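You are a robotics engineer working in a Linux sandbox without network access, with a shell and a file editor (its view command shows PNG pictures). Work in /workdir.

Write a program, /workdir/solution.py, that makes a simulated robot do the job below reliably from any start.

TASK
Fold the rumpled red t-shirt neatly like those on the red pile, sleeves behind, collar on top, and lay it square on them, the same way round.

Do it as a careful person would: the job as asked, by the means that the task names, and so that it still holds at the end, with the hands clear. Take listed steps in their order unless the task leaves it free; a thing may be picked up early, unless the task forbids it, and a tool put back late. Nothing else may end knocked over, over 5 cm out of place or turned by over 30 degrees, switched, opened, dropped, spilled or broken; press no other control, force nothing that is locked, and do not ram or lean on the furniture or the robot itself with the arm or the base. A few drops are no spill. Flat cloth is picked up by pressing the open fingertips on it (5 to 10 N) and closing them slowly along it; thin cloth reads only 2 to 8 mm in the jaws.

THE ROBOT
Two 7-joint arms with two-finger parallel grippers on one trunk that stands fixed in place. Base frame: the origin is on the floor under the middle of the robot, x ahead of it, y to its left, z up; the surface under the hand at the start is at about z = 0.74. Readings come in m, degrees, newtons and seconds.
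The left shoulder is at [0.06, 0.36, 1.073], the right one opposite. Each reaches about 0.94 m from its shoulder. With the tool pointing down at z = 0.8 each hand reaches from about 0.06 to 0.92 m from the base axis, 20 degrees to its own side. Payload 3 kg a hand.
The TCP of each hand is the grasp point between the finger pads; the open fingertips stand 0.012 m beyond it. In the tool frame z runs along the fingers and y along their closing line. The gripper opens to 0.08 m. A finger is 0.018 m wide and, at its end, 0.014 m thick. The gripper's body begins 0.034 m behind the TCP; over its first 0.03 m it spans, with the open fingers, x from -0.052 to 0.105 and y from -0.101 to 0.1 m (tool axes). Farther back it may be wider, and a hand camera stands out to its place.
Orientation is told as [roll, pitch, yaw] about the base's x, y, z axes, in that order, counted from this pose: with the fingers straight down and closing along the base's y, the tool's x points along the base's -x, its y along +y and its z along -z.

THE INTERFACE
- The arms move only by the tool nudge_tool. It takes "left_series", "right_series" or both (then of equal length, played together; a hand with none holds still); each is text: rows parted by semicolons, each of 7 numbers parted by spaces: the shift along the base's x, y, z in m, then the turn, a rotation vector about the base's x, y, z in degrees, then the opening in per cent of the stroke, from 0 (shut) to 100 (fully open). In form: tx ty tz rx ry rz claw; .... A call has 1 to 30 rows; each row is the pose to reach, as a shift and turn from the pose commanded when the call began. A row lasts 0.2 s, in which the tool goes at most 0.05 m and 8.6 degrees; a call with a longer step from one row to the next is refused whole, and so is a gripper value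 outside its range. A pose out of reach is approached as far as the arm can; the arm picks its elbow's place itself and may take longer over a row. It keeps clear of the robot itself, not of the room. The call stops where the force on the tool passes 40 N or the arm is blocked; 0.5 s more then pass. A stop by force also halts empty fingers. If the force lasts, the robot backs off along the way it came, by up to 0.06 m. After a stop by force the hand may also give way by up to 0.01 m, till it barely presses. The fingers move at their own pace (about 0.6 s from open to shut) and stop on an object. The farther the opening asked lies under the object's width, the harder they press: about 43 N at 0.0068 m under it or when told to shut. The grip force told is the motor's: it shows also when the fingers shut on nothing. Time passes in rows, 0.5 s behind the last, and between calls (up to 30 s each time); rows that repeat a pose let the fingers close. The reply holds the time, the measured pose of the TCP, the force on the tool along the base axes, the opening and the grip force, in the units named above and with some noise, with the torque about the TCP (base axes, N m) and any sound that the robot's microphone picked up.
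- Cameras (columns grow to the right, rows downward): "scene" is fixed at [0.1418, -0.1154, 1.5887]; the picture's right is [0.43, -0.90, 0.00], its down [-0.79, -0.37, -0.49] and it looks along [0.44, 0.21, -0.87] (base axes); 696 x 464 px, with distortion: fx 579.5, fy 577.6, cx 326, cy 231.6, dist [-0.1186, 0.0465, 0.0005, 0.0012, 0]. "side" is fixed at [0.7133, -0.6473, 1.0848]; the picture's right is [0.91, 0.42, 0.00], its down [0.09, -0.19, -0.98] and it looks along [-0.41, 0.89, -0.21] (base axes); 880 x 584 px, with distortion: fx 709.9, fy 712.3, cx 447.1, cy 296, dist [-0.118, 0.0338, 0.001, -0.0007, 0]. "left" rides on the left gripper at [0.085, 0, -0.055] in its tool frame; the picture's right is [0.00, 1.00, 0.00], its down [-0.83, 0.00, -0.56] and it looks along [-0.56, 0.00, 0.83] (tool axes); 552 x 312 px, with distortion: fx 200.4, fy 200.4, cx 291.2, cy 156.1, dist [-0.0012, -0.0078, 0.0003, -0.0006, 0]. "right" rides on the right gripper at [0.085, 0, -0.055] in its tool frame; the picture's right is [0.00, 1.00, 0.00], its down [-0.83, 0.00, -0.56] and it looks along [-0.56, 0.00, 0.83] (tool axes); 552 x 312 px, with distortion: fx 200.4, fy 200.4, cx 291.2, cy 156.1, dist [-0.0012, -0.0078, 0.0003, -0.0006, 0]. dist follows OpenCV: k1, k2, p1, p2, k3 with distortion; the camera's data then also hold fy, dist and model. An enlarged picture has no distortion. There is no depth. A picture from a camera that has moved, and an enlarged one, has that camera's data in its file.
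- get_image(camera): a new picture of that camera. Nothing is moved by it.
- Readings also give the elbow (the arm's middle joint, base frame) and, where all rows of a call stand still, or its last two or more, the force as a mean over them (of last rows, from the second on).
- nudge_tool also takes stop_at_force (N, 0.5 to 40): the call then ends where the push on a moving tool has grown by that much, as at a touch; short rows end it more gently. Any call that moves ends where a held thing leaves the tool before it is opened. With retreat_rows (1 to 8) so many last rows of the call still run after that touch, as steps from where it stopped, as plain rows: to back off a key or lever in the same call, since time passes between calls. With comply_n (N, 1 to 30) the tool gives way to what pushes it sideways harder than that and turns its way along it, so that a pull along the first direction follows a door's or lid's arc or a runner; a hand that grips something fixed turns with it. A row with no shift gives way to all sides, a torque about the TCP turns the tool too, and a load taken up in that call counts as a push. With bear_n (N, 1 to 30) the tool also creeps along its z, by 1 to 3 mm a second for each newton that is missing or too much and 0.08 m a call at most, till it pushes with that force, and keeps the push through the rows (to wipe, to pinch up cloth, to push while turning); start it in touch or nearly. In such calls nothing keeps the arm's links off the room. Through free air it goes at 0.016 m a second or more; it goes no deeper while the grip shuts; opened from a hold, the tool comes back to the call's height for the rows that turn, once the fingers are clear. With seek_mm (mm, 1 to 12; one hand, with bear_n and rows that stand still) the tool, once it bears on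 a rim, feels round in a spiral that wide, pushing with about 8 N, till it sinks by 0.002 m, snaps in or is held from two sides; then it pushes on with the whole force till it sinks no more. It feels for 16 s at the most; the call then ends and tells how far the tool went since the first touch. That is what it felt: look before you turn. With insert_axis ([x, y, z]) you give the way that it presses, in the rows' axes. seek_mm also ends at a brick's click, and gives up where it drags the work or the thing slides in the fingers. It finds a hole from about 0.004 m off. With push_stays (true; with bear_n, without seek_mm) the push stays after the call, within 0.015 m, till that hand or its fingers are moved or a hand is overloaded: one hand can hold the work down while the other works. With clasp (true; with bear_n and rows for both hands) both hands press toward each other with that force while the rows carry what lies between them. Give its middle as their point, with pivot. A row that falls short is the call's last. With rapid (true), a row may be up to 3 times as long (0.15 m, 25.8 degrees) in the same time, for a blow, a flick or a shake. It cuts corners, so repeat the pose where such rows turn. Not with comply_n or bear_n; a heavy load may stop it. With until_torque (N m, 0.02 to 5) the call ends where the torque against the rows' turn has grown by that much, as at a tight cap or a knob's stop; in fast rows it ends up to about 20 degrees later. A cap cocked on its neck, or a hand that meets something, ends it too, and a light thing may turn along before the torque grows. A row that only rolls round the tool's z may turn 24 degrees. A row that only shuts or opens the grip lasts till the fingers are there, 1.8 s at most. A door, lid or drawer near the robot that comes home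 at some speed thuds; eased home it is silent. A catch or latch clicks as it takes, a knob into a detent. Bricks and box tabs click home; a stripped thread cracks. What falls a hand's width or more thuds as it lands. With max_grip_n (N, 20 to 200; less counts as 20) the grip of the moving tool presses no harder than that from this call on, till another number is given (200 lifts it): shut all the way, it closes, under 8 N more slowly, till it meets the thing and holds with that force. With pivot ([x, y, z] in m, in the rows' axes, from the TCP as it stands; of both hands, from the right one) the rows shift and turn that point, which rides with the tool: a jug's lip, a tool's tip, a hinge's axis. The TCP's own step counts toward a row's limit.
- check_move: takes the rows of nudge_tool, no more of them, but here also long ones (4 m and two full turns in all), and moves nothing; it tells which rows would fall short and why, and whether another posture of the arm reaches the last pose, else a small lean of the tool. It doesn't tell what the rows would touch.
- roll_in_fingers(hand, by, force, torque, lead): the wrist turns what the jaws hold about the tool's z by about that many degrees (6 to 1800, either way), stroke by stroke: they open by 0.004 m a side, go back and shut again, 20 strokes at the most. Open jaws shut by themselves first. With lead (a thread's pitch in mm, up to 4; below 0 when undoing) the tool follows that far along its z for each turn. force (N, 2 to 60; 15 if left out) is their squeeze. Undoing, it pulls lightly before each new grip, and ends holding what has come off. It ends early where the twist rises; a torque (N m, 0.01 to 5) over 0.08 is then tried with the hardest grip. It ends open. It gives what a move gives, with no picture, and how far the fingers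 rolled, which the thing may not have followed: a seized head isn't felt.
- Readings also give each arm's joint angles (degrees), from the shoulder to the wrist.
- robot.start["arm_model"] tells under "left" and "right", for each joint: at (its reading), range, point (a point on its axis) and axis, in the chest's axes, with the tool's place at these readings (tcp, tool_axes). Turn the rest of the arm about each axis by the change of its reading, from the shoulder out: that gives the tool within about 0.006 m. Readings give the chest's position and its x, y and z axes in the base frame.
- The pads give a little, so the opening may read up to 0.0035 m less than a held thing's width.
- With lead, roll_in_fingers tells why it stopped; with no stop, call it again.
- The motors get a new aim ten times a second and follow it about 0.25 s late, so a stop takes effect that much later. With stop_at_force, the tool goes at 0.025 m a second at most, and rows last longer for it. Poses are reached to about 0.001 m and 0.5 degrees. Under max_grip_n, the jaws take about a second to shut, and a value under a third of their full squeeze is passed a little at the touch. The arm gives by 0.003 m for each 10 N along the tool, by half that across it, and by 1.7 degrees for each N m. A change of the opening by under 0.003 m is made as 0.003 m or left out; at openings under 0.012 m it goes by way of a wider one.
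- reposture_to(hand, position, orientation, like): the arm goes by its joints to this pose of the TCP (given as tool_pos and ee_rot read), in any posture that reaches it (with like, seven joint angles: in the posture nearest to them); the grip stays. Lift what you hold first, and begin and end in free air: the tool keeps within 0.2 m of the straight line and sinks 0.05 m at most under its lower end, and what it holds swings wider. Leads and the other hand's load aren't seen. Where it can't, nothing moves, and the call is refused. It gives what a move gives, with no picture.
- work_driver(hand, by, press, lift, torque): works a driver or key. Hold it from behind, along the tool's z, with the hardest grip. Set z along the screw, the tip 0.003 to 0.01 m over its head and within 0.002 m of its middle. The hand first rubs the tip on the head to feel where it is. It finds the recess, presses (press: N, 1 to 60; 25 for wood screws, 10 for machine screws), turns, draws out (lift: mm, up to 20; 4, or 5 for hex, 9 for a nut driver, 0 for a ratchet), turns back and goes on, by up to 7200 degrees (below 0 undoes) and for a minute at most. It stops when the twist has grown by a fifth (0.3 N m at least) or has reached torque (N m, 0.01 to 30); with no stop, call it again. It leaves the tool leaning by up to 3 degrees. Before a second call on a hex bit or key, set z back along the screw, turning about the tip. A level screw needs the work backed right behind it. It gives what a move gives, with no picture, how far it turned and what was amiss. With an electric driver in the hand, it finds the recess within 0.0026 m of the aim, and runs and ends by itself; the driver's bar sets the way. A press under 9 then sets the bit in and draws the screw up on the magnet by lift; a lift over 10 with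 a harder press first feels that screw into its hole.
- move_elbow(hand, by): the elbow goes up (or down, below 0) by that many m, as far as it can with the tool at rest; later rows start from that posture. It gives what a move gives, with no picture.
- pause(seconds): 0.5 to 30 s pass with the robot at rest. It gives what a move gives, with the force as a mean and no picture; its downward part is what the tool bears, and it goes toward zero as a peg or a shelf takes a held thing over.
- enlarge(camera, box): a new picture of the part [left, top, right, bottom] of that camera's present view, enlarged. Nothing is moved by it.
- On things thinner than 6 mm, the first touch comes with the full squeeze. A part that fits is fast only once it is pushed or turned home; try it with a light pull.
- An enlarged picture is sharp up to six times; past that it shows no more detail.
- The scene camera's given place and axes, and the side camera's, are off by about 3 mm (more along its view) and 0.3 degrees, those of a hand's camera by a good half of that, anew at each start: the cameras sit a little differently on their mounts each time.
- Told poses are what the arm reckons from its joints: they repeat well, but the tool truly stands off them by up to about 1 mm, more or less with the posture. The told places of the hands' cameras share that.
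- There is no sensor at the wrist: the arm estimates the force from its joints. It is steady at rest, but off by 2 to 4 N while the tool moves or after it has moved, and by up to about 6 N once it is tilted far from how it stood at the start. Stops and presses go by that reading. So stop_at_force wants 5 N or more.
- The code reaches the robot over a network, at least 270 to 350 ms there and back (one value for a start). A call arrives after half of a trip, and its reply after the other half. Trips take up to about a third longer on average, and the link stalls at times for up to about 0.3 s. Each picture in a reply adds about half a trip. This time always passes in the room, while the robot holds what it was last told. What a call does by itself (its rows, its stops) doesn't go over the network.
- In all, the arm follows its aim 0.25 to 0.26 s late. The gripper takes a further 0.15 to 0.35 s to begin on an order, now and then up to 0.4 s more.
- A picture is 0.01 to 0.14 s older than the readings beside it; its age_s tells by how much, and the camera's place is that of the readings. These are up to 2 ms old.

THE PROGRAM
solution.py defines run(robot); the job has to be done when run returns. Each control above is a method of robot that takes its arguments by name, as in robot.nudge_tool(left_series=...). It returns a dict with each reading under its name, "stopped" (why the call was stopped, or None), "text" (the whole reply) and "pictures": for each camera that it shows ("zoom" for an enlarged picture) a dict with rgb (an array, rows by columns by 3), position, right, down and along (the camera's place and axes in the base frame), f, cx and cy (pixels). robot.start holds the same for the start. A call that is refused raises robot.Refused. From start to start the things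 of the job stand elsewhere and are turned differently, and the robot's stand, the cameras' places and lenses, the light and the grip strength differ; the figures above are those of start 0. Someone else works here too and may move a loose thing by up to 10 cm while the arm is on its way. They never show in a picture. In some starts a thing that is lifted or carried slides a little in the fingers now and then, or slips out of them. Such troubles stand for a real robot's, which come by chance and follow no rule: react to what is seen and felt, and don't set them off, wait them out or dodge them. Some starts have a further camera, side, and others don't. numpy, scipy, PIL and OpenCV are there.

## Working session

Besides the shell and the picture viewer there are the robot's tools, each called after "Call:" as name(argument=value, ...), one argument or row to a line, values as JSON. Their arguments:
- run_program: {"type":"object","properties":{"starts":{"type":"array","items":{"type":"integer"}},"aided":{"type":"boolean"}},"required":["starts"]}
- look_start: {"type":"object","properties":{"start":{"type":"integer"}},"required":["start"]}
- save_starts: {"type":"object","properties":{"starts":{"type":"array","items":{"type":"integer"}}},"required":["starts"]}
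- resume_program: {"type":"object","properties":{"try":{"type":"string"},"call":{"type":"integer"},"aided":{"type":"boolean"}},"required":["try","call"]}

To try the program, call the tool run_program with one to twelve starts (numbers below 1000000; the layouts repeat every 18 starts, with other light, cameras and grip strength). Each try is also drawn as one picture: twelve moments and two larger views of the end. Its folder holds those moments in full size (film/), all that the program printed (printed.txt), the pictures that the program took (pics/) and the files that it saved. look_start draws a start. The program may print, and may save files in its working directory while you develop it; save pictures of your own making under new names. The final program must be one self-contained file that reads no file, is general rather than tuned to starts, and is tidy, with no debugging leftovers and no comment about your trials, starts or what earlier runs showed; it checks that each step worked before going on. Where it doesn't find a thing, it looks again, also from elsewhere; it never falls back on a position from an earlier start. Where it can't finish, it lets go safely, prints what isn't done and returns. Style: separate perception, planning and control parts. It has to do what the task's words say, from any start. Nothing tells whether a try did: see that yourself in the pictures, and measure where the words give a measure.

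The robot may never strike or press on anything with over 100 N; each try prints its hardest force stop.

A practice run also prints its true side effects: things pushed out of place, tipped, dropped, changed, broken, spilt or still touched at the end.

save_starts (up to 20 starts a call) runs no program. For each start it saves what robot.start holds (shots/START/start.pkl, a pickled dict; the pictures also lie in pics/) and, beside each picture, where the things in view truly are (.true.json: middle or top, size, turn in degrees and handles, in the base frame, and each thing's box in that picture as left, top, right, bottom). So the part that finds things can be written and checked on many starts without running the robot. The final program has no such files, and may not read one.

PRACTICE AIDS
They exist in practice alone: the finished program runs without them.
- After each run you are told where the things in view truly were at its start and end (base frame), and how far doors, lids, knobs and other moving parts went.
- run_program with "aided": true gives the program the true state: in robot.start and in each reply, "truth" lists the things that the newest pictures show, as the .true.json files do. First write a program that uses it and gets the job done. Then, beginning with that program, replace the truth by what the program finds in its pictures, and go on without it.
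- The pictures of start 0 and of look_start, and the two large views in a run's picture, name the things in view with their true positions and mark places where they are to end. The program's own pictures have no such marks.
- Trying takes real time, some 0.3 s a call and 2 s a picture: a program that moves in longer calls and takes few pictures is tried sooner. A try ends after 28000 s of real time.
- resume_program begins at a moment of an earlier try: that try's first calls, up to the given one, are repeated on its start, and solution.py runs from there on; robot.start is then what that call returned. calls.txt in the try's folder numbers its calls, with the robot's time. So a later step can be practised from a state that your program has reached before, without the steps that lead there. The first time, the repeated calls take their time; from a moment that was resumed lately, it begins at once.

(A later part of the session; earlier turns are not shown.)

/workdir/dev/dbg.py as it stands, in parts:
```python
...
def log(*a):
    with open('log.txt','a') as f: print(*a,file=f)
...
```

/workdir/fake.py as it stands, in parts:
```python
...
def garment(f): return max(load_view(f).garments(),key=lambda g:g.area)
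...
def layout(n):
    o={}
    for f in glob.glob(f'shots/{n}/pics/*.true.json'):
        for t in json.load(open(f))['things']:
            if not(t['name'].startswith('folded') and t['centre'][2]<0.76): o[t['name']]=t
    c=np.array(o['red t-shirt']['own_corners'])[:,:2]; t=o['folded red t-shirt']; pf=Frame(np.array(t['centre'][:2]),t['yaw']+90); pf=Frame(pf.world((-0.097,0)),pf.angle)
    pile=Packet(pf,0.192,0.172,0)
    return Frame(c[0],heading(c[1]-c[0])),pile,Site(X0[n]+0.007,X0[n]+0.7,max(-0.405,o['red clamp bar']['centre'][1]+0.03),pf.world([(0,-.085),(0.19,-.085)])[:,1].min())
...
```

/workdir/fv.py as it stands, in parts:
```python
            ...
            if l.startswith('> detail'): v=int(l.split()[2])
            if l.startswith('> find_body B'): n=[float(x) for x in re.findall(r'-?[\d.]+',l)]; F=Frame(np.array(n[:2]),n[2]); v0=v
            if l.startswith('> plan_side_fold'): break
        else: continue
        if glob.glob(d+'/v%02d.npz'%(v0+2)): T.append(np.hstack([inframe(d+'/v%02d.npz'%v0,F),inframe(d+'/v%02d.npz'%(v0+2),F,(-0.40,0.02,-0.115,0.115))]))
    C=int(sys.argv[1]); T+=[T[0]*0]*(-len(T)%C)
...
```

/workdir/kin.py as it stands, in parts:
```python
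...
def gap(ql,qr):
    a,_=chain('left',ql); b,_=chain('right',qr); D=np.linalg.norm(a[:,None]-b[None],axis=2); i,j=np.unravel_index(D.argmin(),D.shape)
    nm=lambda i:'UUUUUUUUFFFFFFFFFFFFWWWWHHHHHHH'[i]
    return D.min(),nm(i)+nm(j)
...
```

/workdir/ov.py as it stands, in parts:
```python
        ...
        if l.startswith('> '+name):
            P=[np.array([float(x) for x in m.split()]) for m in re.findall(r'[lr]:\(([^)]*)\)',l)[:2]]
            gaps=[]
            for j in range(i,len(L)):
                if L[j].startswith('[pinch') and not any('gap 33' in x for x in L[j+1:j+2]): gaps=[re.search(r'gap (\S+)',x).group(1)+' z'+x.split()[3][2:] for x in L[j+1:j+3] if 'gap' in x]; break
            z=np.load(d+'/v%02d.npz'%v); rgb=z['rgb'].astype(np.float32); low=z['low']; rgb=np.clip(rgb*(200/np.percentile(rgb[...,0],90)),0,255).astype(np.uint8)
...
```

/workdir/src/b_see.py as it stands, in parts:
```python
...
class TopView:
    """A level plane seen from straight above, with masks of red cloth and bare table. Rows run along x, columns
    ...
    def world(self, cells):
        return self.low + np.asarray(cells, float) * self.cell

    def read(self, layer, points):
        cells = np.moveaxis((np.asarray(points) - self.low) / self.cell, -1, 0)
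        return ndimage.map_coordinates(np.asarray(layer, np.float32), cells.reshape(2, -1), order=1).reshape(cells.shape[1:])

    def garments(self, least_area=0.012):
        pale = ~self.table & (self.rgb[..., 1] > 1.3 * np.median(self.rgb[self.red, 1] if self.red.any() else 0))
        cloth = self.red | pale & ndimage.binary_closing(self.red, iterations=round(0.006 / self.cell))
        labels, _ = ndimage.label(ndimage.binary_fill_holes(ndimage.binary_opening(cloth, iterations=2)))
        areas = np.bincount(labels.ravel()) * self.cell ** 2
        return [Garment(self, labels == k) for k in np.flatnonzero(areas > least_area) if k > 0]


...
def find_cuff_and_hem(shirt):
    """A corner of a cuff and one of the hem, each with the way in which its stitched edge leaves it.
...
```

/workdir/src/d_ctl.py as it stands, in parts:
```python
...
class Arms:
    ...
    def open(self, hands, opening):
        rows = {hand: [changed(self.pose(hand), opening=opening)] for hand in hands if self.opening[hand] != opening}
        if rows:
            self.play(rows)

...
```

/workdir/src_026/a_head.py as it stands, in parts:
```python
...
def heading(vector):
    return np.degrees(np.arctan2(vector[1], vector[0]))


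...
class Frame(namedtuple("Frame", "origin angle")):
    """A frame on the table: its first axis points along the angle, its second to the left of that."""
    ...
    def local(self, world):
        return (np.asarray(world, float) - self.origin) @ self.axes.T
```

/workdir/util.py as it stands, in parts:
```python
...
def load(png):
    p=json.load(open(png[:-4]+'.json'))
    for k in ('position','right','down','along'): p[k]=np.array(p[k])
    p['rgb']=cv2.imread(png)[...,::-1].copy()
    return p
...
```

View /workdir/view/a.png

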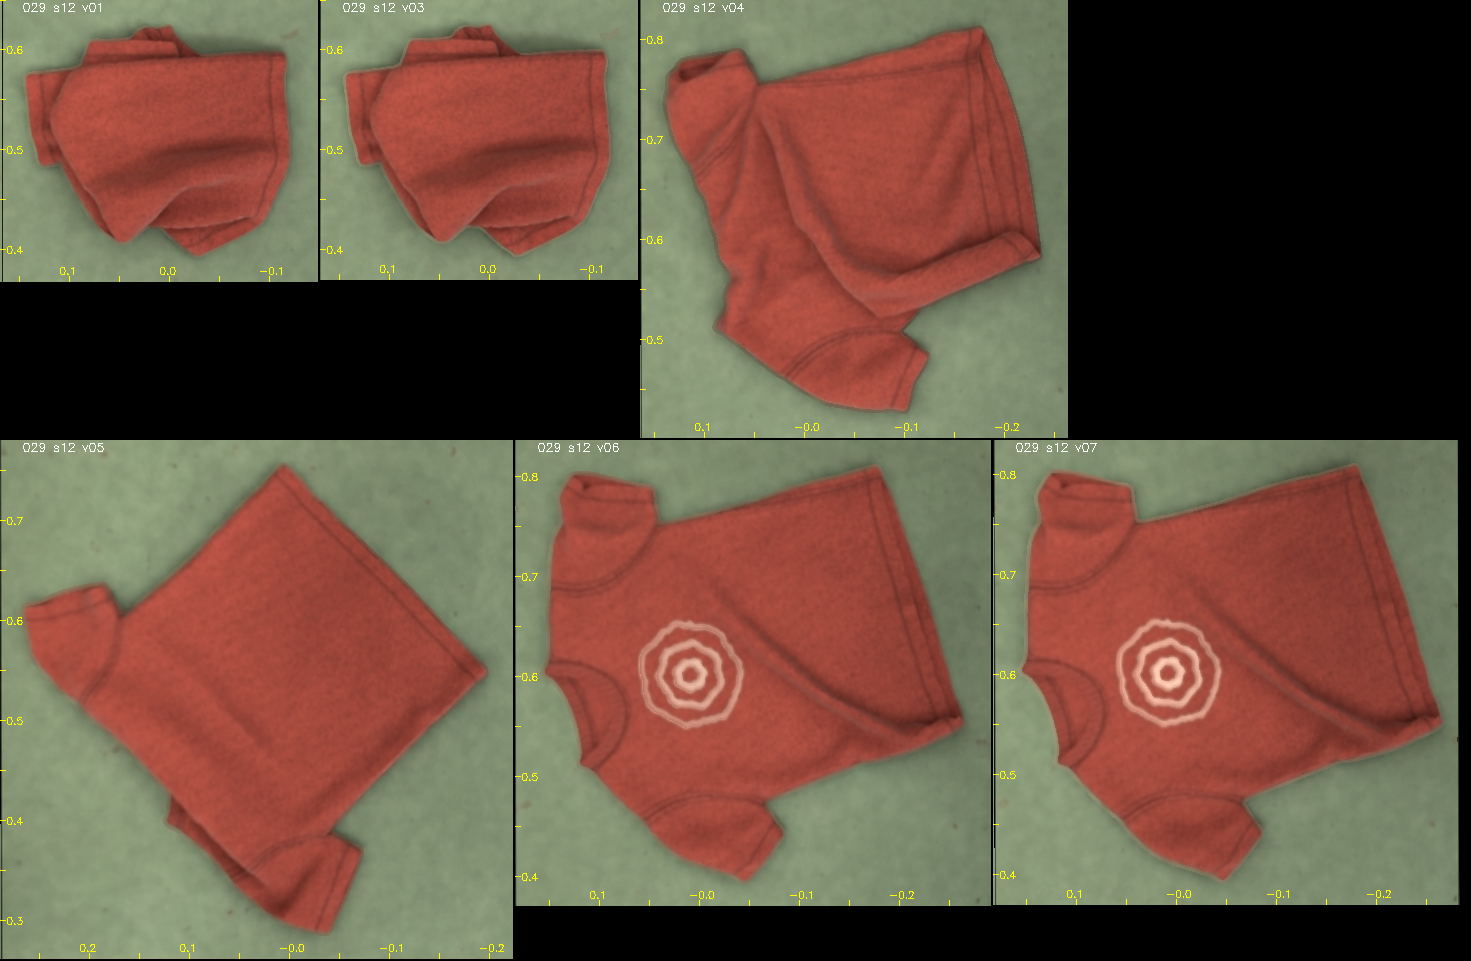

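```bash
cd /workdir && grep -nE '^> ' runs/029_start12/log.txt | cut -c1-260 | sed -n 28,48p; cat runs/029_start12/printed.txt | cut -c1-400 | head; echo; cat runs/029_start7/printed.txt | cut -c1-400; sed -n 1,60p fake.py | cut -c1-220
```

```text
106:> plan_side_hang M[{l:(0.302 -0.036 0.758 -24.173 13.685 -6.142 42.000), r:(0.547 -0.184 0.758 133.861 0.000 0.000 42.000)} {l:l[(0.350 -0.025 1.210 -70.000 0.000 -0.000 0.000) (0.350 -0.025 1.170 -70.000 0.000 -0.000
138:> truth fol [0.458, 0.425, 0.77] -95.0 | fol [0.464, 0.429, 0.75] -97.0 | red [0.618, -0.036, 0.744] 0.764
139:> detail 6 G((0.623 -0.041) a0.116 p42.7)
140:> find_body B[F[(0.562 0.140) 108.4] t[] {1:0.2163, -1:0.2211}]
141:> find_shoulders {1:E[(0.426 0.027) 142.9], -1:E[(0.743 0.141) 66.1]}
142:> plan_shoulder_hang M[{l:(0.431 0.024 0.758 52.902 9.048 11.964 42.000), r:(0.741 0.136 0.758 201.124 20.988 8.109 42.000)} {l:l[(0.796 0.003 1.101 -135.000 15.748 -7.632 0.000) (0.796 0.003 1.061 -135.000 13.498 -6.542 
157:> truth fol [0.458, 0.425, 0.77] -95.0 | fol [0.464, 0.429, 0.75] -97.0 | red [0.618, -0.036, 0.744] 0.764
158:> detail 7 G((0.623 -0.041) a0.116 p42.8)
159:> find_body B[F[(0.562 0.140) 108.4] t[] {1:0.2169, -1:0.2213}]
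160:> find_shoulders {1:E[(0.427 0.029) 141.9], -1:E[(0.744 0.140) 66.9]}
161:> plan_shoulder_hang M[{l:(0.432 0.025 0.758 51.913 9.253 11.806 42.000), r:(0.742 0.135 0.758 201.943 20.870 8.408 42.000)} {l:l[(0.796 0.003 1.101 -135.000 15.748 -7.632 0.000) (0.796 0.003 1.061 -135.000 13.498 -6.542 
175:> truth fol [0.458, 0.425, 0.77] -95.0 | fol [0.464, 0.429, 0.75] -97.0 | red [0.618, -0.036, 0.744] 0.764
176:> detail 8 G((0.623 -0.041) a0.116 p42.4)
177:> find_body B[F[(0.563 0.140) 108.3] t[] {1:0.2169, -1:0.2210}]
178:> find_shoulders {1:E[(0.427 0.029) 141.4], -1:E[(0.744 0.140) 67.0]}
179:> plan_shoulder_hang M[{l:(0.432 0.025 0.758 51.434 9.351 11.728 42.000), r:(0.742 0.135 0.758 201.951 20.869 8.411 42.000)} {l:l[(0.796 0.003 1.101 -135.000 15.748 -7.632 0.000) (0.796 0.003 1.061 -135.000 13.498 -6.542 
193:> truth fol [0.458, 0.425, 0.77] -95.0 | fol [0.464, 0.429, 0.75] -97.0 | red [0.618, -0.036, 0.744] 0.764
194:> detail 9 G((0.623 -0.041) a0.116 p42.0)
195:> find_body B[F[(0.563 0.140) 108.3] t[] {1:0.2170, -1:0.2210}]
196:> find_shoulders {1:E[(0.426 0.028) 142.3], -1:E[(0.744 0.140) 67.0]}
197:> plan_shoulder_hang M[{l:(0.431 0.024 0.758 52.347 9.163 11.876 42.000), r:(0.742 0.135 0.758 201.977 20.865 8.420 42.000)} {l:l[(0.796 0.003 1.101 -135.000 15.748 -7.632 0.000) (0.796 0.003 1.061 -135.000 13.498 -6.542 
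the left arm finds no way: it found no way there; nothing moved
the left arm finds no way: it found no way there; nothing moved
the left arm finds no way: it found no way there; nothing moved
the left arm finds no way: it found no way there; nothing moved
the left arm finds no way: it found no way there; nothing moved
the left arm finds no way: it found no way there; nothing moved
the left arm finds no way: it found no way there; nothing moved

a move fell short
a move fell short
a move fell short
a move fell short
the left arm finds no way: it found no way there; nothing moved
the left arm finds no way: it found no way there; nothing moved
the left arm finds no way: it found no way there; nothing moved
import sys,json,glob,inspect,importlib
exec(open('/workdir/kin.py').read())
for f in ('d_ctl','e_job'): exec(open(f'/workdir/src/{f}.py').read())
class Fake:
    class Refused(Exception): pass
    def __init__(s,n):
        st=pickle.load(open(f'shots/{n}/start.pkl','rb')); s.q={h:np.array(st[h+'_joint angles'],float) for h in HANDS}; s.g={h:0.08 for h in HANDS}; s.start=s.read(); s.reset()
    def reset(s): s.gap=(9,'');s.ey=0;s.err=0;s.lim=(99,'');s.low=9;s.ty=0
    def read(s):
        r={'stopped':None,'text':'','time_s':0}
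        for h in HANDS:
            p,R,P,_=K[h].fk(s.q[h]); r[h+'_tool_pos']=p; r[h+'_ee_rot']=Rotation.from_matrix(R@DOWN).as_euler('xyz',degrees=True); r[h+'_finger_gap']=s.g[h]; r[h+'_elbow']=P[3]; r[h+'_joint angles']=s.q[h]
        return r
    def note(s):
        s.gap=min(s.gap,gap(s.q['left'],s.q['right'])); p,R,P,_=K['left'].fk(s.q['left']); s.ey=max(s.ey,P[3][1])
        s.ty=max(s.ty,max((p+R@[x,y,-0.05])[1] for x in (-.052,.105) for y in (-.1,.1)))
        for h in HANDS:
            m=np.minimum(s.q[h]-K[h].rng[:,0],K[h].rng[:,1]-s.q[h]); s.lim=min(s.lim,(m.min(),h[0]+str(m.argmin()+1)))
            p,R,_,_=K[h].fk(s.q[h]); s.low=min(s.low,min((p+R@[x,y,-0.034])[2] for x in (-.052,.105) for y in (-.1,.1))-TABLE_Z)
    def ik(s,h,q,p_t,R_t,like=None,n=3):
        for _ in range(n):
            p,R,J=K[h].jac(q); e=np.r_[p_t-p,Rotation.from_matrix(R_t@R.T).as_rotvec()]
            Ji=J.T@np.linalg.inv(J@J.T+3e-4*np.eye(6)); d=Ji@e
            if like is not None: d+=0.3*(np.eye(7)-np.linalg.pinv(J)@J)@np.radians(like-q)
            q=q+np.clip(np.degrees(d),-20,20)
        s.err=max(s.err,np.linalg.norm(K[h].fk(q)[0]-p_t)); return q
    def nudge_tool(s,left_series=None,right_series=None,**o):
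        rows={h:np.array([[float(x) for x in r.split()] for r in t.split(';')]) for h,t in (('left',left_series),('right',right_series)) if t}
        base={h:K[h].fk(s.q[h])[:2] for h in rows}
        for h,r in rows.items():
            a=np.vstack([np.zeros(7),r]); assert len(r)<=30
            assert np.linalg.norm(np.diff(a[:,:3],axis=0),axis=1).max()<=0.05
            rr=Rotation.from_rotvec(a[:,3:6],degrees=True); assert np.degrees((rr[1:]*rr[:-1].inv()).magnitude()).max()<=8.6
        for k in range(len(next(iter(rows.values())))):
            for h,r in rows.items():
                s.q[h]=s.ik(h,s.q[h],base[h][0]+r[k,:3],Rotation.from_rotvec(r[k,3:6],degrees=True).as_matrix()@base[h][1]); s.g[h]=max(0.0025,r[k,6]*0.0008)
            s.note()
        return s.read()
    def reposture_to(s,hand,position,orientation,like):
        q0=s.q[hand]; q1=s.ik(hand,np.array(like),np.array(position),Rotation.from_euler('xyz',orientation,degrees=True).as_matrix()@DOWN,np.array(like),30)
        for q in np.linspace(q0,q1,8): s.q[hand]=q; s.note()
        return s.read()
    def report(s,tag):
        flag=(s.gap[0]<0.185 and 'F' in s.gap[1]) or s.gap[0]<0.125 or s.ey>0.405 or s.err>0.003 or s.lim[0]<5 or s.low<0.012
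        if flag or VERB: print('  %s%-7s gap %.3f %s ey %.2f ty %.2f err %.3f lim %.0f %s low %.3f'%('!' if flag else ' ',tag,*s.gap,s.ey,s.ty,s.err,*s.lim,s.low))
        s.reset()
def load_view(f):
    z=np.load(f); v=TopView.__new__(TopView); v.low=z['low']; v.cell=0.001; v.rgb=z['rgb'].astype(np.float32); v.red=z['red']; v.table=z['table']; return v
def garment(f): return max(load_view(f).garments(),key=lambda g:g.area)
def moved(g,a,b):
    import copy; g=copy.copy(g); g.outline=b.world(a.local(g.outline)); g.centre=b.world(a.local(g.centre)); g.normals=(g.normals@a.axes.T)@b.axes; g.tree=cKDTree(g.outline); return g
X0={**{k:0.255 for k in (3,4,6,8,11,12,15)},**{k:0.305 for k in (0,1,2,5,13,14,16)},**{k:0.355 for k in (9,10,17)},7:0.455}
def layout(n):
    o={}
    for f in glob.glob(f'shots/{n}/pics/*.true.json'):
        for t in json.load(open(f))['things']:
            if not(t['name'].startswith('folded') and t['centre'][2]<0.76): o[t['name']]=t
    c=np.array(o['red t-shirt']['own_corners'])[:,:2]; t=o['folded red t-shirt']; pf=Frame(np.array(t['centre'][:2]),t['yaw']+90); pf=Frame(pf.world((-0.097,0)),pf.angle)
    pile=Packet(pf,0.192,0.172,0)
    return Frame(c[0],heading(c[1]-c[0])),pile,Site(X0[n]+0.007,X0[n]+0.7,max(-0.405,o['red clamp bar']['centre'][1]+0.03),pf.world([(0,-.085),(0.19,-.085)])[:,1].min())
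```

```bash
cd /workdir && sed -n 60,140p fake.py | cut -c1-240; cat kin.py | cut -c1-200; python3 fv.py 3 029_start{0,2,3,4,5,7,9,11,13,16,17}
```

```text
    return Frame(c[0],heading(c[1]-c[0])),pile,Site(X0[n]+0.007,X0[n]+0.7,max(-0.405,o['red clamp bar']['centre'][1]+0.03),pf.world([(0,-.085),(0.19,-.085)])[:,1].min())
def poly(F,pts):
    v=TopView.__new__(TopView); v.low=np.array([0.1,-0.6]); v.cell=0.001; m=np.zeros((1000,1200),np.uint8)
    cv2.fillPoly(m,[np.round((F.world(pts)-v.low)[:,::-1]*1000).astype(np.int32)],1); return Garment(v,m>0)
VERB='-v' in sys.argv
for a in sys.argv[1:]:
    if '=' in a: (globals() if a[0].isupper() else P)[a.split('=')[0]]=float(a.split('=')[1])
_bf=best_frame; LAST=[None]
def best_frame(*a): LAST[0]=_bf(*a); return LAST[0]
if __name__=='__main__':
    G1,G4,G5=garment('runs/017_start3/v01.npz'),garment('runs/017_start3/v04.npz'),garment('runs/020_start4/v06.npz'); F3=layout(3)[0]; cuff,hem=find_cuff_and_hem(G1); F5=find_body(G5,0.09).frame
    for n in [int(a) for a in sys.argv[1:] if a.isdigit()] or range(18):
        F,pile,site=layout(n); r=Fake(n); job=Job(r); job.site=site; job.pile=pile; job.look_at_pile=lambda *a:(job.aim('left',pile.frame.world((0.1,0))-(0,0.05),0.45),pile)[1]
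        tr=lambda c:Corner(F.world(F3.local(c.point)),c.along+F.angle-F3.angle,c.inward+F.angle-F3.angle)
        job.aim('right',job.shirt_at,0.53); job.look_at_pile(); job.aim('right',job.shirt_at,0.53)
        m=plan_side_hang(tr(cuff),tr(hem),site); A=LAST[0]; r.report('look')
        job.hang_and_lay(m); r.report('pass1'); job.aim('right',job.shirt_at,0.53); r.report('look')
        old=Frame(np.array([0.32,0.08]),0); g=moved(G4,old,A)
        m=plan_shoulder_hang(find_shoulders(g,None),True,site); B=LAST[0]; print(n,np.round(site,2),'lay1',A.origin.round(3),A.angle,'lay2',B.origin.round(3),B.angle); job.hang_and_lay(m); r.report('pass2'); job.aim('right',job.shirt_at,0.5
        g=poly(B,[(-0.383,-0.145),(-0.158,-0.145),(-0.18,-0.168),*TOP_EDGE,(-0.18,0.168),(-0.158,0.145),(-0.383,0.145)])
        for side in (1,-1):
            job.fold(plan_side_fold(g,B,side,0.092)); r.report('side%d'%side); job.aim('right',job.shirt_at,0.53); r.report('look')
        g=poly(B,[(-0.383,-0.088),(-0.022,-0.088),(0,-0.049),(-0.01,0),(0,0.049),(-0.022,0.088),(-0.383,0.088)])
        m=plan_half_fold(g,B,0.19); job.fold(m); r.report('half'); job.aim('right',job.shirt_at,0.53); r.report('look')
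        draw=distance(m.paths['left'][0][:2],m.pinches['left'][:2])
        pk=Packet(Frame(B.world((-0.19+draw,0)),B.angle-180),0.19,0.177,0); job.transfer(pk); r.report('transfer')
        if VERB: print(np.round(plan_transfer(pk,pile,site).paths['left'],2)[::4,:6])
import numpy as np,pickle,re,glob
from scipy.spatial.transform import Rotation
exec(open('/workdir/src/a_head.py').read()); exec(open('/workdir/src/b_see.py').read()); exec(open('/workdir/src/c_plan.py').read())
ST=pickle.load(open('/workdir/shots/0/start.pkl','rb'))
DOWN=np.diag([-1.,1,-1])
class Kin:
    def __init__(s,hand):
        m=ST['arm_model'][hand]; s.at=np.array(m['at']); s.rng=np.array(m['range']); s.P=np.array(m['point'])+ST['chest position']; s.A=np.array(m['axis'])
        s.tcp=np.array(m['tcp'])+ST['chest position']; s.R=np.array(m['tool_axes']).T
    def fk(s,q):
        R=np.eye(3); t=np.zeros(3); P=[];A=[]
        rs=Rotation.from_rotvec(s.A*np.radians(q-s.at)[:,None]).as_matrix()
        for p,a,r in zip(s.P,s.A,rs):
            P.append(R@p+t);A.append(R@a)
            t=t+R@(p-r@p); R=R@r
        return R@s.tcp+t,R@s.R,np.array(P),np.array(A)
    def jac(s,q):
        p,R,P,A=s.fk(q); return p,R,np.vstack([np.cross(A,p-P).T,A.T])
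    def step(s,q,target,W=np.ones(7),lam=1e-4,n=3,wr=1.0):
        Rt=rotation(target).as_matrix()@DOWN
        for _ in range(n):
            p,R,J=s.jac(q); e=np.r_[target[:3]-p,Rotation.from_matrix(Rt@R.T).as_rotvec()*wr]; J=J*np.r_[1,1,1,wr,wr,wr][:,None]
            q=q+np.degrees(W*(J.T@np.linalg.solve((J*W)@J.T+lam*np.eye(6),e)))
        return q
K={h:Kin(h) for h in HANDS}
def parse(d):
    out={'left':[],'right':[]}; tag=None
    for l in open(d+'/log.txt'):
        if l.startswith('['): tag=l.split()[0]; stop='stopped' in l
        elif re.match(r'    [lr] ',l):
            a=l[6:].split('|'); h='left' if l[4]=='l' else 'right'
            out[h].append((tag,stop,np.r_[[float(x) for x in a[0].split()],[float(x) for x in a[1].split()],0],np.array([float(x) for x in a[5].split()[1:]])))
    return out
def chain(h,q,n=7):
    p,R,P,A=K[h].fk(q); top=P[6]-0.107*R[:,2]
    pts=[P[1],P[3],P[4],top,p-0.06*R[:,2]]
    return np.vstack([np.linspace(a,b,k) for a,b,k in zip(pts,pts[1:],(8,12,4,7))]),P
def gap(ql,qr):
    a,_=chain('left',ql); b,_=chain('right',qr); D=np.linalg.norm(a[:,None]-b[None],axis=2); i,j=np.unravel_index(D.argmin(),D.shape)
    nm=lambda i:'UUUUUUUUFFFFFFFFFFFFWWWWHHHHHHH'[i]
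    return D.min(),nm(i)+nm(j)
def planar(h,t,q3=0):
    d=t[:2]-[0.06,0.36*SIDE[h]]; sg=1
    q=np.array([-heading(d)*(1 if h=='left' else -1),20,q3,110,0,50,0.]); 
    p,R,_,_=K[h].fk(q)
    y=heading((R@DOWN)@[1,0,0]); q[6]+=(t[3]-y)*np.sign(K[h].A[6][2])
    W=np.ones(7);W[2]=0
    return K[h].step(q,t,W=W,lam=1e-3,n=25)
```

View /workdir/view/a.png

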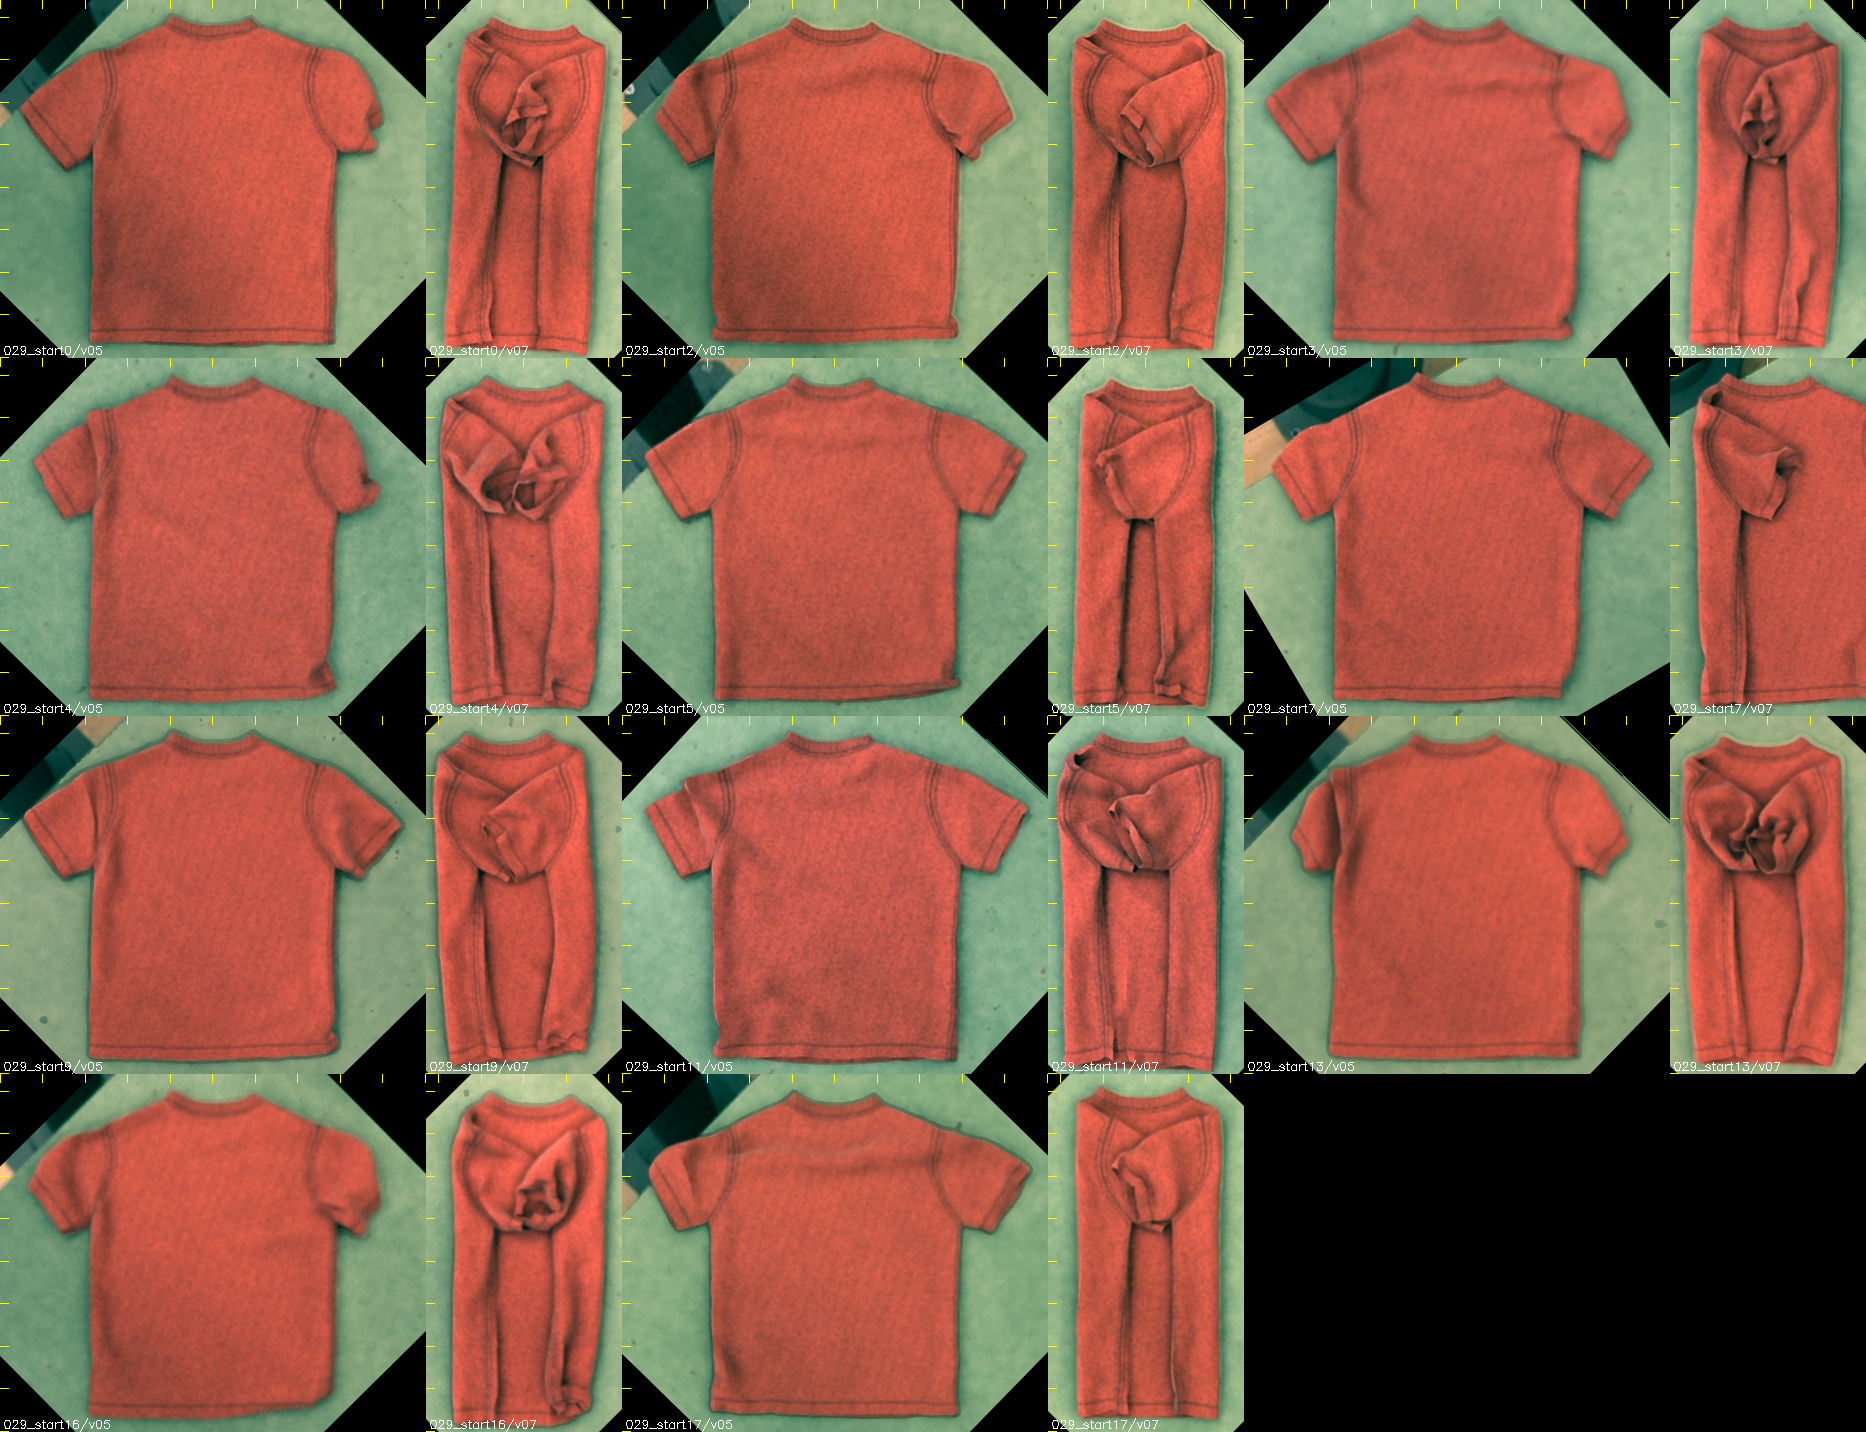

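```bash
cd /workdir && grep -nE -A22 '^> plan_side_fold' runs/029_start7/log.txt | cut -c1-420 | sed -n 24,52p; python3 fake.py -v 7 | head -24
```

```text
--
136:> plan_side_fold M[{l:(0.670 0.162 0.758 -30.333 12.947 -7.575 42.000), r:(0.825 -0.028 0.758 164.667 24.110 -6.611 42.000)} {l:l[(0.665 0.154 0.792 -30.333 12.947 -7.575 0.000) (0.651 0.131 0.822 -30.333 12.947 -7.57
137-[go] t=144.7 real=459 
138-    r 0.826 -0.027 0.848 | 164 24 -7 | F 2 1 -0 | gap 79.9 | el 0.33 -0.19 1.15 | q 36 63 -17 61 -4 39 -131
139-[go] t=147.7 real=462 
140-    l 0.670 0.162 0.848 | -30 13 -8 | F -1 1 -0 | gap 35.9 | el 0.27 0.26 1.30 | q 29 30 -10 117 24 20 -31
141-[open/pinch] t=149.1 real=463 
142-    l 0.670 0.162 0.848 | -31 13 -8 | F -1 1 -1 | gap 32.9 | el 0.27 0.26 1.30 | q 29 30 -10 117 24 20 -31
143-    r 0.826 -0.028 0.848 | 165 24 -7 | F 1 1 -0 | gap 32.9 | el 0.33 -0.19 1.15 | q 36 63 -17 61 -4 39 -132
144-[pinch/take] t=151.3 real=471 
145-    l 0.669 0.163 0.758 | -30 13 -7 | F -1 0 -1 | gap 32.9 | el 0.31 0.25 1.25 | q 25 42 -4 113 27 11 -34
146-    r 0.825 -0.027 0.759 | 164 24 -7 | F 1 -0 -1 | gap 32.9 | el 0.34 -0.20 1.08 | q 34 75 -16 52 -5 37 -129
147-[pinch/take] t=153.2 real=483 
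148-    l 0.671 0.160 0.756 | -30 13 -7 | F -2 -1 6 | gap 2.2 | el 0.31 0.25 1.25 | q 25 43 -4 112 27 11 -34
149-    r 0.830 -0.028 0.757 | 164 24 -7 | F -2 -0 6 | gap 3.3 | el 0.34 -0.20 1.07 | q 33 76 -16 49 -5 38 -129
150-[fold] t=156.4 real=507 
151-    l 0.639 0.112 0.830 | -30 13 -7 | F -0 1 0 | gap 2.2 | el 0.26 0.24 1.30 | q 35 32 -11 119 23 16 -24
152-    r 0.812 -0.048 0.781 | 165 24 -7 | F 3 1 -1 | gap 3.3 | el 0.35 -0.22 1.13 | q 26 64 -3 66 -25 33 -121
153-    !! ['left hand out of reach, approached as far as the arm can: row 6 (row 6: the arm would meet the other arm; short by 0.018 m and 0.0 degrees)']
154-[open/let_go] t=158.1 real=517 
155-    l 0.639 0.112 0.830 | -30 13 -7 | F -0 1 0 | gap 47.7 | el 0.26 0.24 1.30 | q 35 32 -11 119 23 16 -24
156-    r 0.812 -0.048 0.781 | 165 24 -7 | F 3 1 -1 | gap 48.1 | el 0.35 -0.22 1.13 | q 26 64 -3 66 -25 33 -121
157-[let_go/run] t=159.5 real=523 
158-    l 0.639 0.112 0.910 | -30 13 -7 | F -1 1 -1 | gap 47.7 | el 0.22 0.26 1.34 | q 39 22 -16 120 17 24 -19
--
169:> plan_side_fold M[{l:(0.680 0.164 0.758 -30.610 12.910 -7.638 42.000), r:(0.821 -0.016 0.758 179.390 22.499 -0.240 42.000)} {l:l[(0.676 0.156 0.792 -30.610 12.910 -7.638 0.000) (0.662 0.133 0.821 -30.610 12.910 -7.63
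170-[go] t=171.6 real=539 
171-    r 0.821 -0.016 0.848 | 179 22 -0 | F 2 3 -1 | gap 79.9 | el 0.34 -0.21 1.15 | q 31 61 -9 63 -5 36 -148
172-[go] t=174.6 real=542 
   look    gap 0.318 WW ey 0.37 ty 0.46 err 0.000 lim 34 l4 low 0.288
  !pass1   gap 0.215 HH ey 0.37 ty 0.43 err 0.000 lim 23 l2 low 0.011
   look    gap 0.310 HH ey 0.37 ty 0.43 err 0.000 lim 34 l4 low 0.101
7 [ 0.46  1.16 -0.4   0.29] lay1 [ 0.415 -0.05 ] 20 lay2 [0.475 0.035] 149
   pass2   gap 0.253 HH ey 0.37 ty 0.43 err 0.000 lim 26 r4 low 0.024
   look    gap 0.276 WW ey 0.38 ty 0.43 err 0.000 lim 26 r4 low 0.146
  !side1   gap 0.180 WF ey 0.38 ty 0.43 err 0.000 lim 34 l4 low 0.024
   look    gap 0.275 HF ey 0.37 ty 0.43 err 0.000 lim 34 l4 low 0.122
  !side-1  gap 0.149 HF ey 0.37 ty 0.43 err 0.000 lim 25 r2 low 0.021
  !look    gap 0.152 HF ey 0.37 ty 0.43 err 0.000 lim 34 l4 low 0.111
   half    gap 0.171 HH ey 0.37 ty 0.43 err 0.000 lim 27 r4 low 0.029
   look    gap 0.182 HH ey 0.37 ty 0.43 err 0.000 lim 34 l4 low 0.123
   transfer gap 0.422 WF ey 0.40 ty 0.54 err 0.000 lim 21 l7 low 0.021
[[ 6.100e-01  4.000e-02  7.700e-01  5.900e+01  9.210e+00 -5.530e+00]
 [ 8.400e-01  1.500e-01  7.800e-01  9.880e+00  9.650e+00 -2.640e+00]
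 [ 8.900e-01  2.400e-01  7.800e-01  1.393e+01  1.980e+01 -2.830e+00]
 [ 9.100e-01  3.100e-01  8.200e-01  1.990e+01  1.997e+01 -1.120e+00]
 [ 9.100e-01  3.800e-01  8.200e-01  2.933e+01  1.999e+01  5.600e-01]
 [ 8.700e-01  4.300e-01  8.600e-01  4.506e+01  7.470e+00  6.200e-01]
 [ 8.100e-01  4.400e-01  8.800e-01  7.016e+01  0.000e+00  0.000e+00]
 [ 7.400e-01  4.300e-01  8.900e-01  9.955e+01  0.000e+00  0.000e+00]]
```

```bash
cd /workdir && cat > sw.py <<'E'
# sw.py runs : side-fold statistics in the frame of each fold
import sys,re,glob
exec(open('/workdir/kin.py').read())
def load_view(f):
    z=np.load(f); v=TopView.__new__(TopView); v.low=z['low']; v.cell=0.001; v.rgb=z['rgb'].astype(np.float32); v.red=z['red']; v.table=z['table']; return v
def G(f): return max(load_view(f).garments(),key=lambda g:g.area)
def edge(g,F,side,al):
    l=F.local(g.outline); return [np.max(side*l[np.abs(l[:,0]-a)<0.012,1]) if (np.abs(l[:,0]-a)<0.012).any() else np.nan for a in al]
AL=(-0.05,-0.12,-0.19,-0.27,-0.36)
for pat in sys.argv[1:]:
  for d in sorted(glob.glob('runs/'+pat)):
    L=open(d+'/log.txt').read().split('\n'); F0=None; n=0
    for i,l in enumerate(L):
        if l.startswith('> detail'): v=int(l.split()[2])
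        if l.startswith('> find_body B'): x=[float(x) for x in re.findall(r'-?[\d.]+',l)]; F=Frame(np.array(x[:2]),x[2])
        if l.startswith('> plan_side_fold') and glob.glob(d+'/v%02d.npz'%(v+1)):
            if F0 is None: F0=F
            p=[F0.local([float(x) for x in m.split()][:2]) for m in re.findall(r'[lr]:\(([^)]*)\)',l)[:2]]; side=int(np.sign(p[0][1]))
            try: j=next(j for j in range(i,len(L)) if L[j].startswith('[fold'))
            except StopIteration: continue
            e=[F0.local([float(x) for x in L[j+k].split()[1:3]]) for k in (1,2)]; gap=[re.search(r'gap (\S+)',L[j+k]).group(1) for k in (1,2)]
            g=G(d+'/v%02d.npz'%(v+1)); f=lambda a:' '.join('%4.0f'%(x*1e3) for x in a)
            print(d[5:].ljust(12),'%2d'%side,'sl',f([p[0][0],side*p[0][1],side*e[0][1]]),gap[0],'hem',f([p[1][0],side*p[1][1],side*e[1][1]]),gap[1],'| edge',f(edge(g,F0,side,AL)),'| other',f(edge(g,F0,-side,AL)))
            n+=1
            if n==2: break
E
python3 sw.py '029_*'
```

```text
029_start0    1 sl -107  220  -26 2.1 hem -370  137   56 2.1 | edge   76   78   79   86   92 | other  169  197  144  138  134
029_start0   -1 sl -128  191    6 2.3 hem -381  126   41 2.1 | edge   95   91   84   80   78 | other   77   81   83   88   93
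029_start11   1 sl -106  209  -12 1.7 hem -372  136   61 2.3 | edge   99   97   95   95   96 | other  171  222  142  136  133
029_start11  -1 sl -119  210  -19 1.9 hem -379  124   44 2.1 | edge   88   87   84   83   81 | other  102  102   98   97   96
029_start13   1 sl -122  187   10 2.3 hem -369  144   54 2.5 | edge   94   93   91   94   90 | other  162  196  136  133  133
029_start13  -1 sl -132  191   -7 2.0 hem -377  125   41 2.3 | edge   86   87   90   89   82 | other   99   99   96   94   88
029_start16   1 sl -112  210  -14 2.3 hem -371  139   56 2.3 | edge   80   81   82   89   94 | other  169  196  174  142  137
029_start16  -1 sl -140  189   11 2.9 hem -364  127   52 3.4 | edge   97   96   94   90   78 | other   82   84   82   84   84
029_start17   1 sl -107  209  -14 2.9 hem -369  140   58 2.2 | edge   77   77   80   85   91 | other  184  215  141  138  138
029_start17  -1 sl -106  211  -23 1.9 hem -369  132   43 2.1 | edge   88   87   85   85   85 | other   82   82   80   81   80
029_start2    1 sl -116  204   -8 2.5 hem -371  138   58 2.5 | edge   80   78   78   84   87 | other  161  209  143  139  134
029_start2   -1 sl -130  203  -10 1.8 hem -378  129   41 2.1 | edge   91   93   93   91   83 | other   86   86   85   88   90
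029_start3    1 sl -105  216  -18 2.6 hem -370  139   58 2.2 | edge   84   83   84   90   94 | other  156  194  133  132  127
029_start3   -1 sl -129  188  -12 2.5 hem -375  120   42 3.0 | edge   82   82   82   81   70 | other   82   83   83   88   91
029_start4    1 sl -106  202   -6 2.6 hem -370  139   58 2.4 | edge   90   89   88   91   93 | other  158  185  139  133  131
029_start4   -1 sl -145  184   -2 1.9 hem -374  125   38 2.9 | edge   93   89   89   87   82 | other   96   98   94   90   86
029_start5    1 sl -107  213  -19 2.7 hem -370  135   59 2.4 | edge   82   82   81   82   85 | other  162  216  138  135  135
029_start5   -1 sl -112  208  -28 2.4 hem -369  129   41 3.6 | edge   79   77   78   77   74 | other   74   78   79   82   85
029_start7    1 sl -109  212  -17 1.9 hem -369  138   56 2.2 | edge   93   90   88   88   89 | other  168  218  139  138  130
029_start7   -1 sl -105  214  155 2.2 hem -335  128  104 3.3 | edge  179  227  150  146  140 | other   87   85   83   82   79
029_start9    1 sl -106  214  -18 2.1 hem -371  139   58 2.6 | edge   95   94   95   96   97 | other  157  210  133  132  136
029_start9   -1 sl -111  204  -31 2.1 hem -370  129   40 2.1 | edge   73   77   83   83   75 | other  106  105  101   99   91
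```

```bash
cd /workdir && cat > /tmp/q.py <<'E'
import sys; sys.argv=['x']
exec(open('/workdir/fake.py').read().split("VERB=")[0])
G1=garment('runs/017_start3/v01.npz'); F3=layout(3)[0]; cuff,hem=find_cuff_and_hem(G1)
for n in range(18):
    F,pile,site=layout(n); c,h=(F.world(F3.local(x.point)) for x in (cuff,hem))
    print(n,'cuff',c.round(2),'hem',h.round(2),'dir %.0f'%heading(c-h),'pile',pile.frame.world((0.096,0)).round(2),'%.0f'%pile.frame.angle,np.round(site,2))
E
python3 /tmp/q.py; python3 - <<'E'
import json,glob
for f in glob.glob('/workdir/shots/0/pics/*scene*.true.json'):
    for t in json.load(open(f))['things']:
        if 'shirt' in t['name']: print(t)
E
```

```text
0 cuff [0.55 0.12] hem [ 0.4  -0.06] dir 50 pile [0.61 0.27] 2 [ 0.31  1.   -0.4   0.18]
1 cuff [0.6  0.18] hem [ 0.52 -0.05] dir 72 pile [0.58 0.38] 18 [ 0.31  1.   -0.4   0.27]
2 cuff [0.54 0.1 ] hem [ 0.5  -0.14] dir 79 pile [0.61 0.28] -24 [ 0.31  1.   -0.4   0.17]
3 cuff [0.55 0.1 ] hem [ 0.38 -0.07] dir 44 pile [0.42 0.39] -1 [ 0.26  0.96 -0.4   0.3 ]
4 cuff [0.57 0.2 ] hem [0.38 0.05] dir 38 pile [0.51 0.34] -37 [ 0.26  0.96 -0.37  0.22]
5 cuff [0.59 0.18] hem [ 0.48 -0.03] dir 63 pile [0.49 0.35] -22 [ 0.31  1.   -0.4   0.24]
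6 cuff [0.51 0.13] hem [ 0.42 -0.1 ] dir 69 pile [0.55 0.35] 31 [ 0.26  0.96 -0.4   0.23]
7 cuff [0.71 0.13] hem [ 0.58 -0.07] dir 56 pile [0.78 0.39] 16 [ 0.46  1.16 -0.4   0.29]
8 cuff [0.62 0.15] hem [0.42 0.01] dir 35 pile [0.47 0.28] 11 [ 0.26  0.96 -0.4   0.18]
9 cuff [0.56 0.25] hem [0.46 0.02] dir 67 pile [0.65 0.43] 30 [ 0.36  1.06 -0.32  0.31]
10 cuff [0.6  0.12] hem [ 0.46 -0.08] dir 55 pile [0.5  0.39] -6 [ 0.36  1.06 -0.4   0.3 ]
11 cuff [0.52 0.17] hem [ 0.41 -0.05] dir 64 pile [0.49 0.36] -11 [ 0.26  0.96 -0.4   0.26]
12 cuff [0.57 0.14] hem [ 0.4  -0.03] dir 44 pile [0.46 0.43] -5 [ 0.26  0.96 -0.37  0.33]
13 cuff [0.65 0.1 ] hem [ 0.49 -0.08] dir 49 pile [0.57 0.38] 27 [ 0.31  1.   -0.4   0.27]
14 cuff [0.6  0.13] hem [ 0.46 -0.07] dir 57 pile [0.46 0.34] 7 [ 0.31  1.   -0.4   0.24]
15 cuff [0.5 0.1] hem [ 0.43 -0.14] dir 73 pile [0.41 0.3 ] -9 [ 0.26  0.96 -0.4   0.21]
16 cuff [0.59 0.14] hem [ 0.48 -0.07] dir 62 pile [0.46 0.21] 11 [ 0.31  1.   -0.4   0.11]
17 cuff [0.64 0.17] hem [ 0.47 -0.01] dir 46 pile [0.52 0.3 ] -20 [ 0.36  1.06 -0.4   0.19]
{'name': 'red t-shirt', 'centre': [0.508, -0.002, 0.756], 'corners': [[0.422, -0.111, 0.742], [0.603, -0.126, 0.752], [0.551, 0.123, 0.753], [0.464, 0.099, 0.742]], 'top_z': 0.799, 'own_corners': [[0.432, -0.047, 0.742], [0.603, -0.126, 0.752], [0.59, -0.022, 0.749], [0.538, 0.106, 0.741]], 'lies_open': 0.36, 'neck': [0.59, -0.051, 0.747], 'box': [290, 226, 455, 366]}
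{'name': 'folded red t-shirt', 'centre': [0.606, 0.269, 0.77], 'size': [0.18, 0.199, 0.02], 'yaw': -88.0, 'tilt': 0, 'foot_top_z': [0.76, 0.781], 'box': [177, 124, 303, 226]}
{'name': 'folded red t-shirt', 'centre': [0.612, 0.274, 0.75], 'size': [0.18, 0.199, 0.02], 'yaw': -90.0, 'tilt': 0, 'foot_top_z': [0.737, 0.762], 'box': [181, 161, 302, 230]}
```

```bash
cd /workdir && python3 vv.py 5 1.35 029_start{0,2,3,4,5}:L3 029_start{0,2,3,4,5}:L1 029_start{9,11,13,16,17}:L3 029_start{9,11,13,16,17}:L1
```

```text
(1632, 2042, 3)
```

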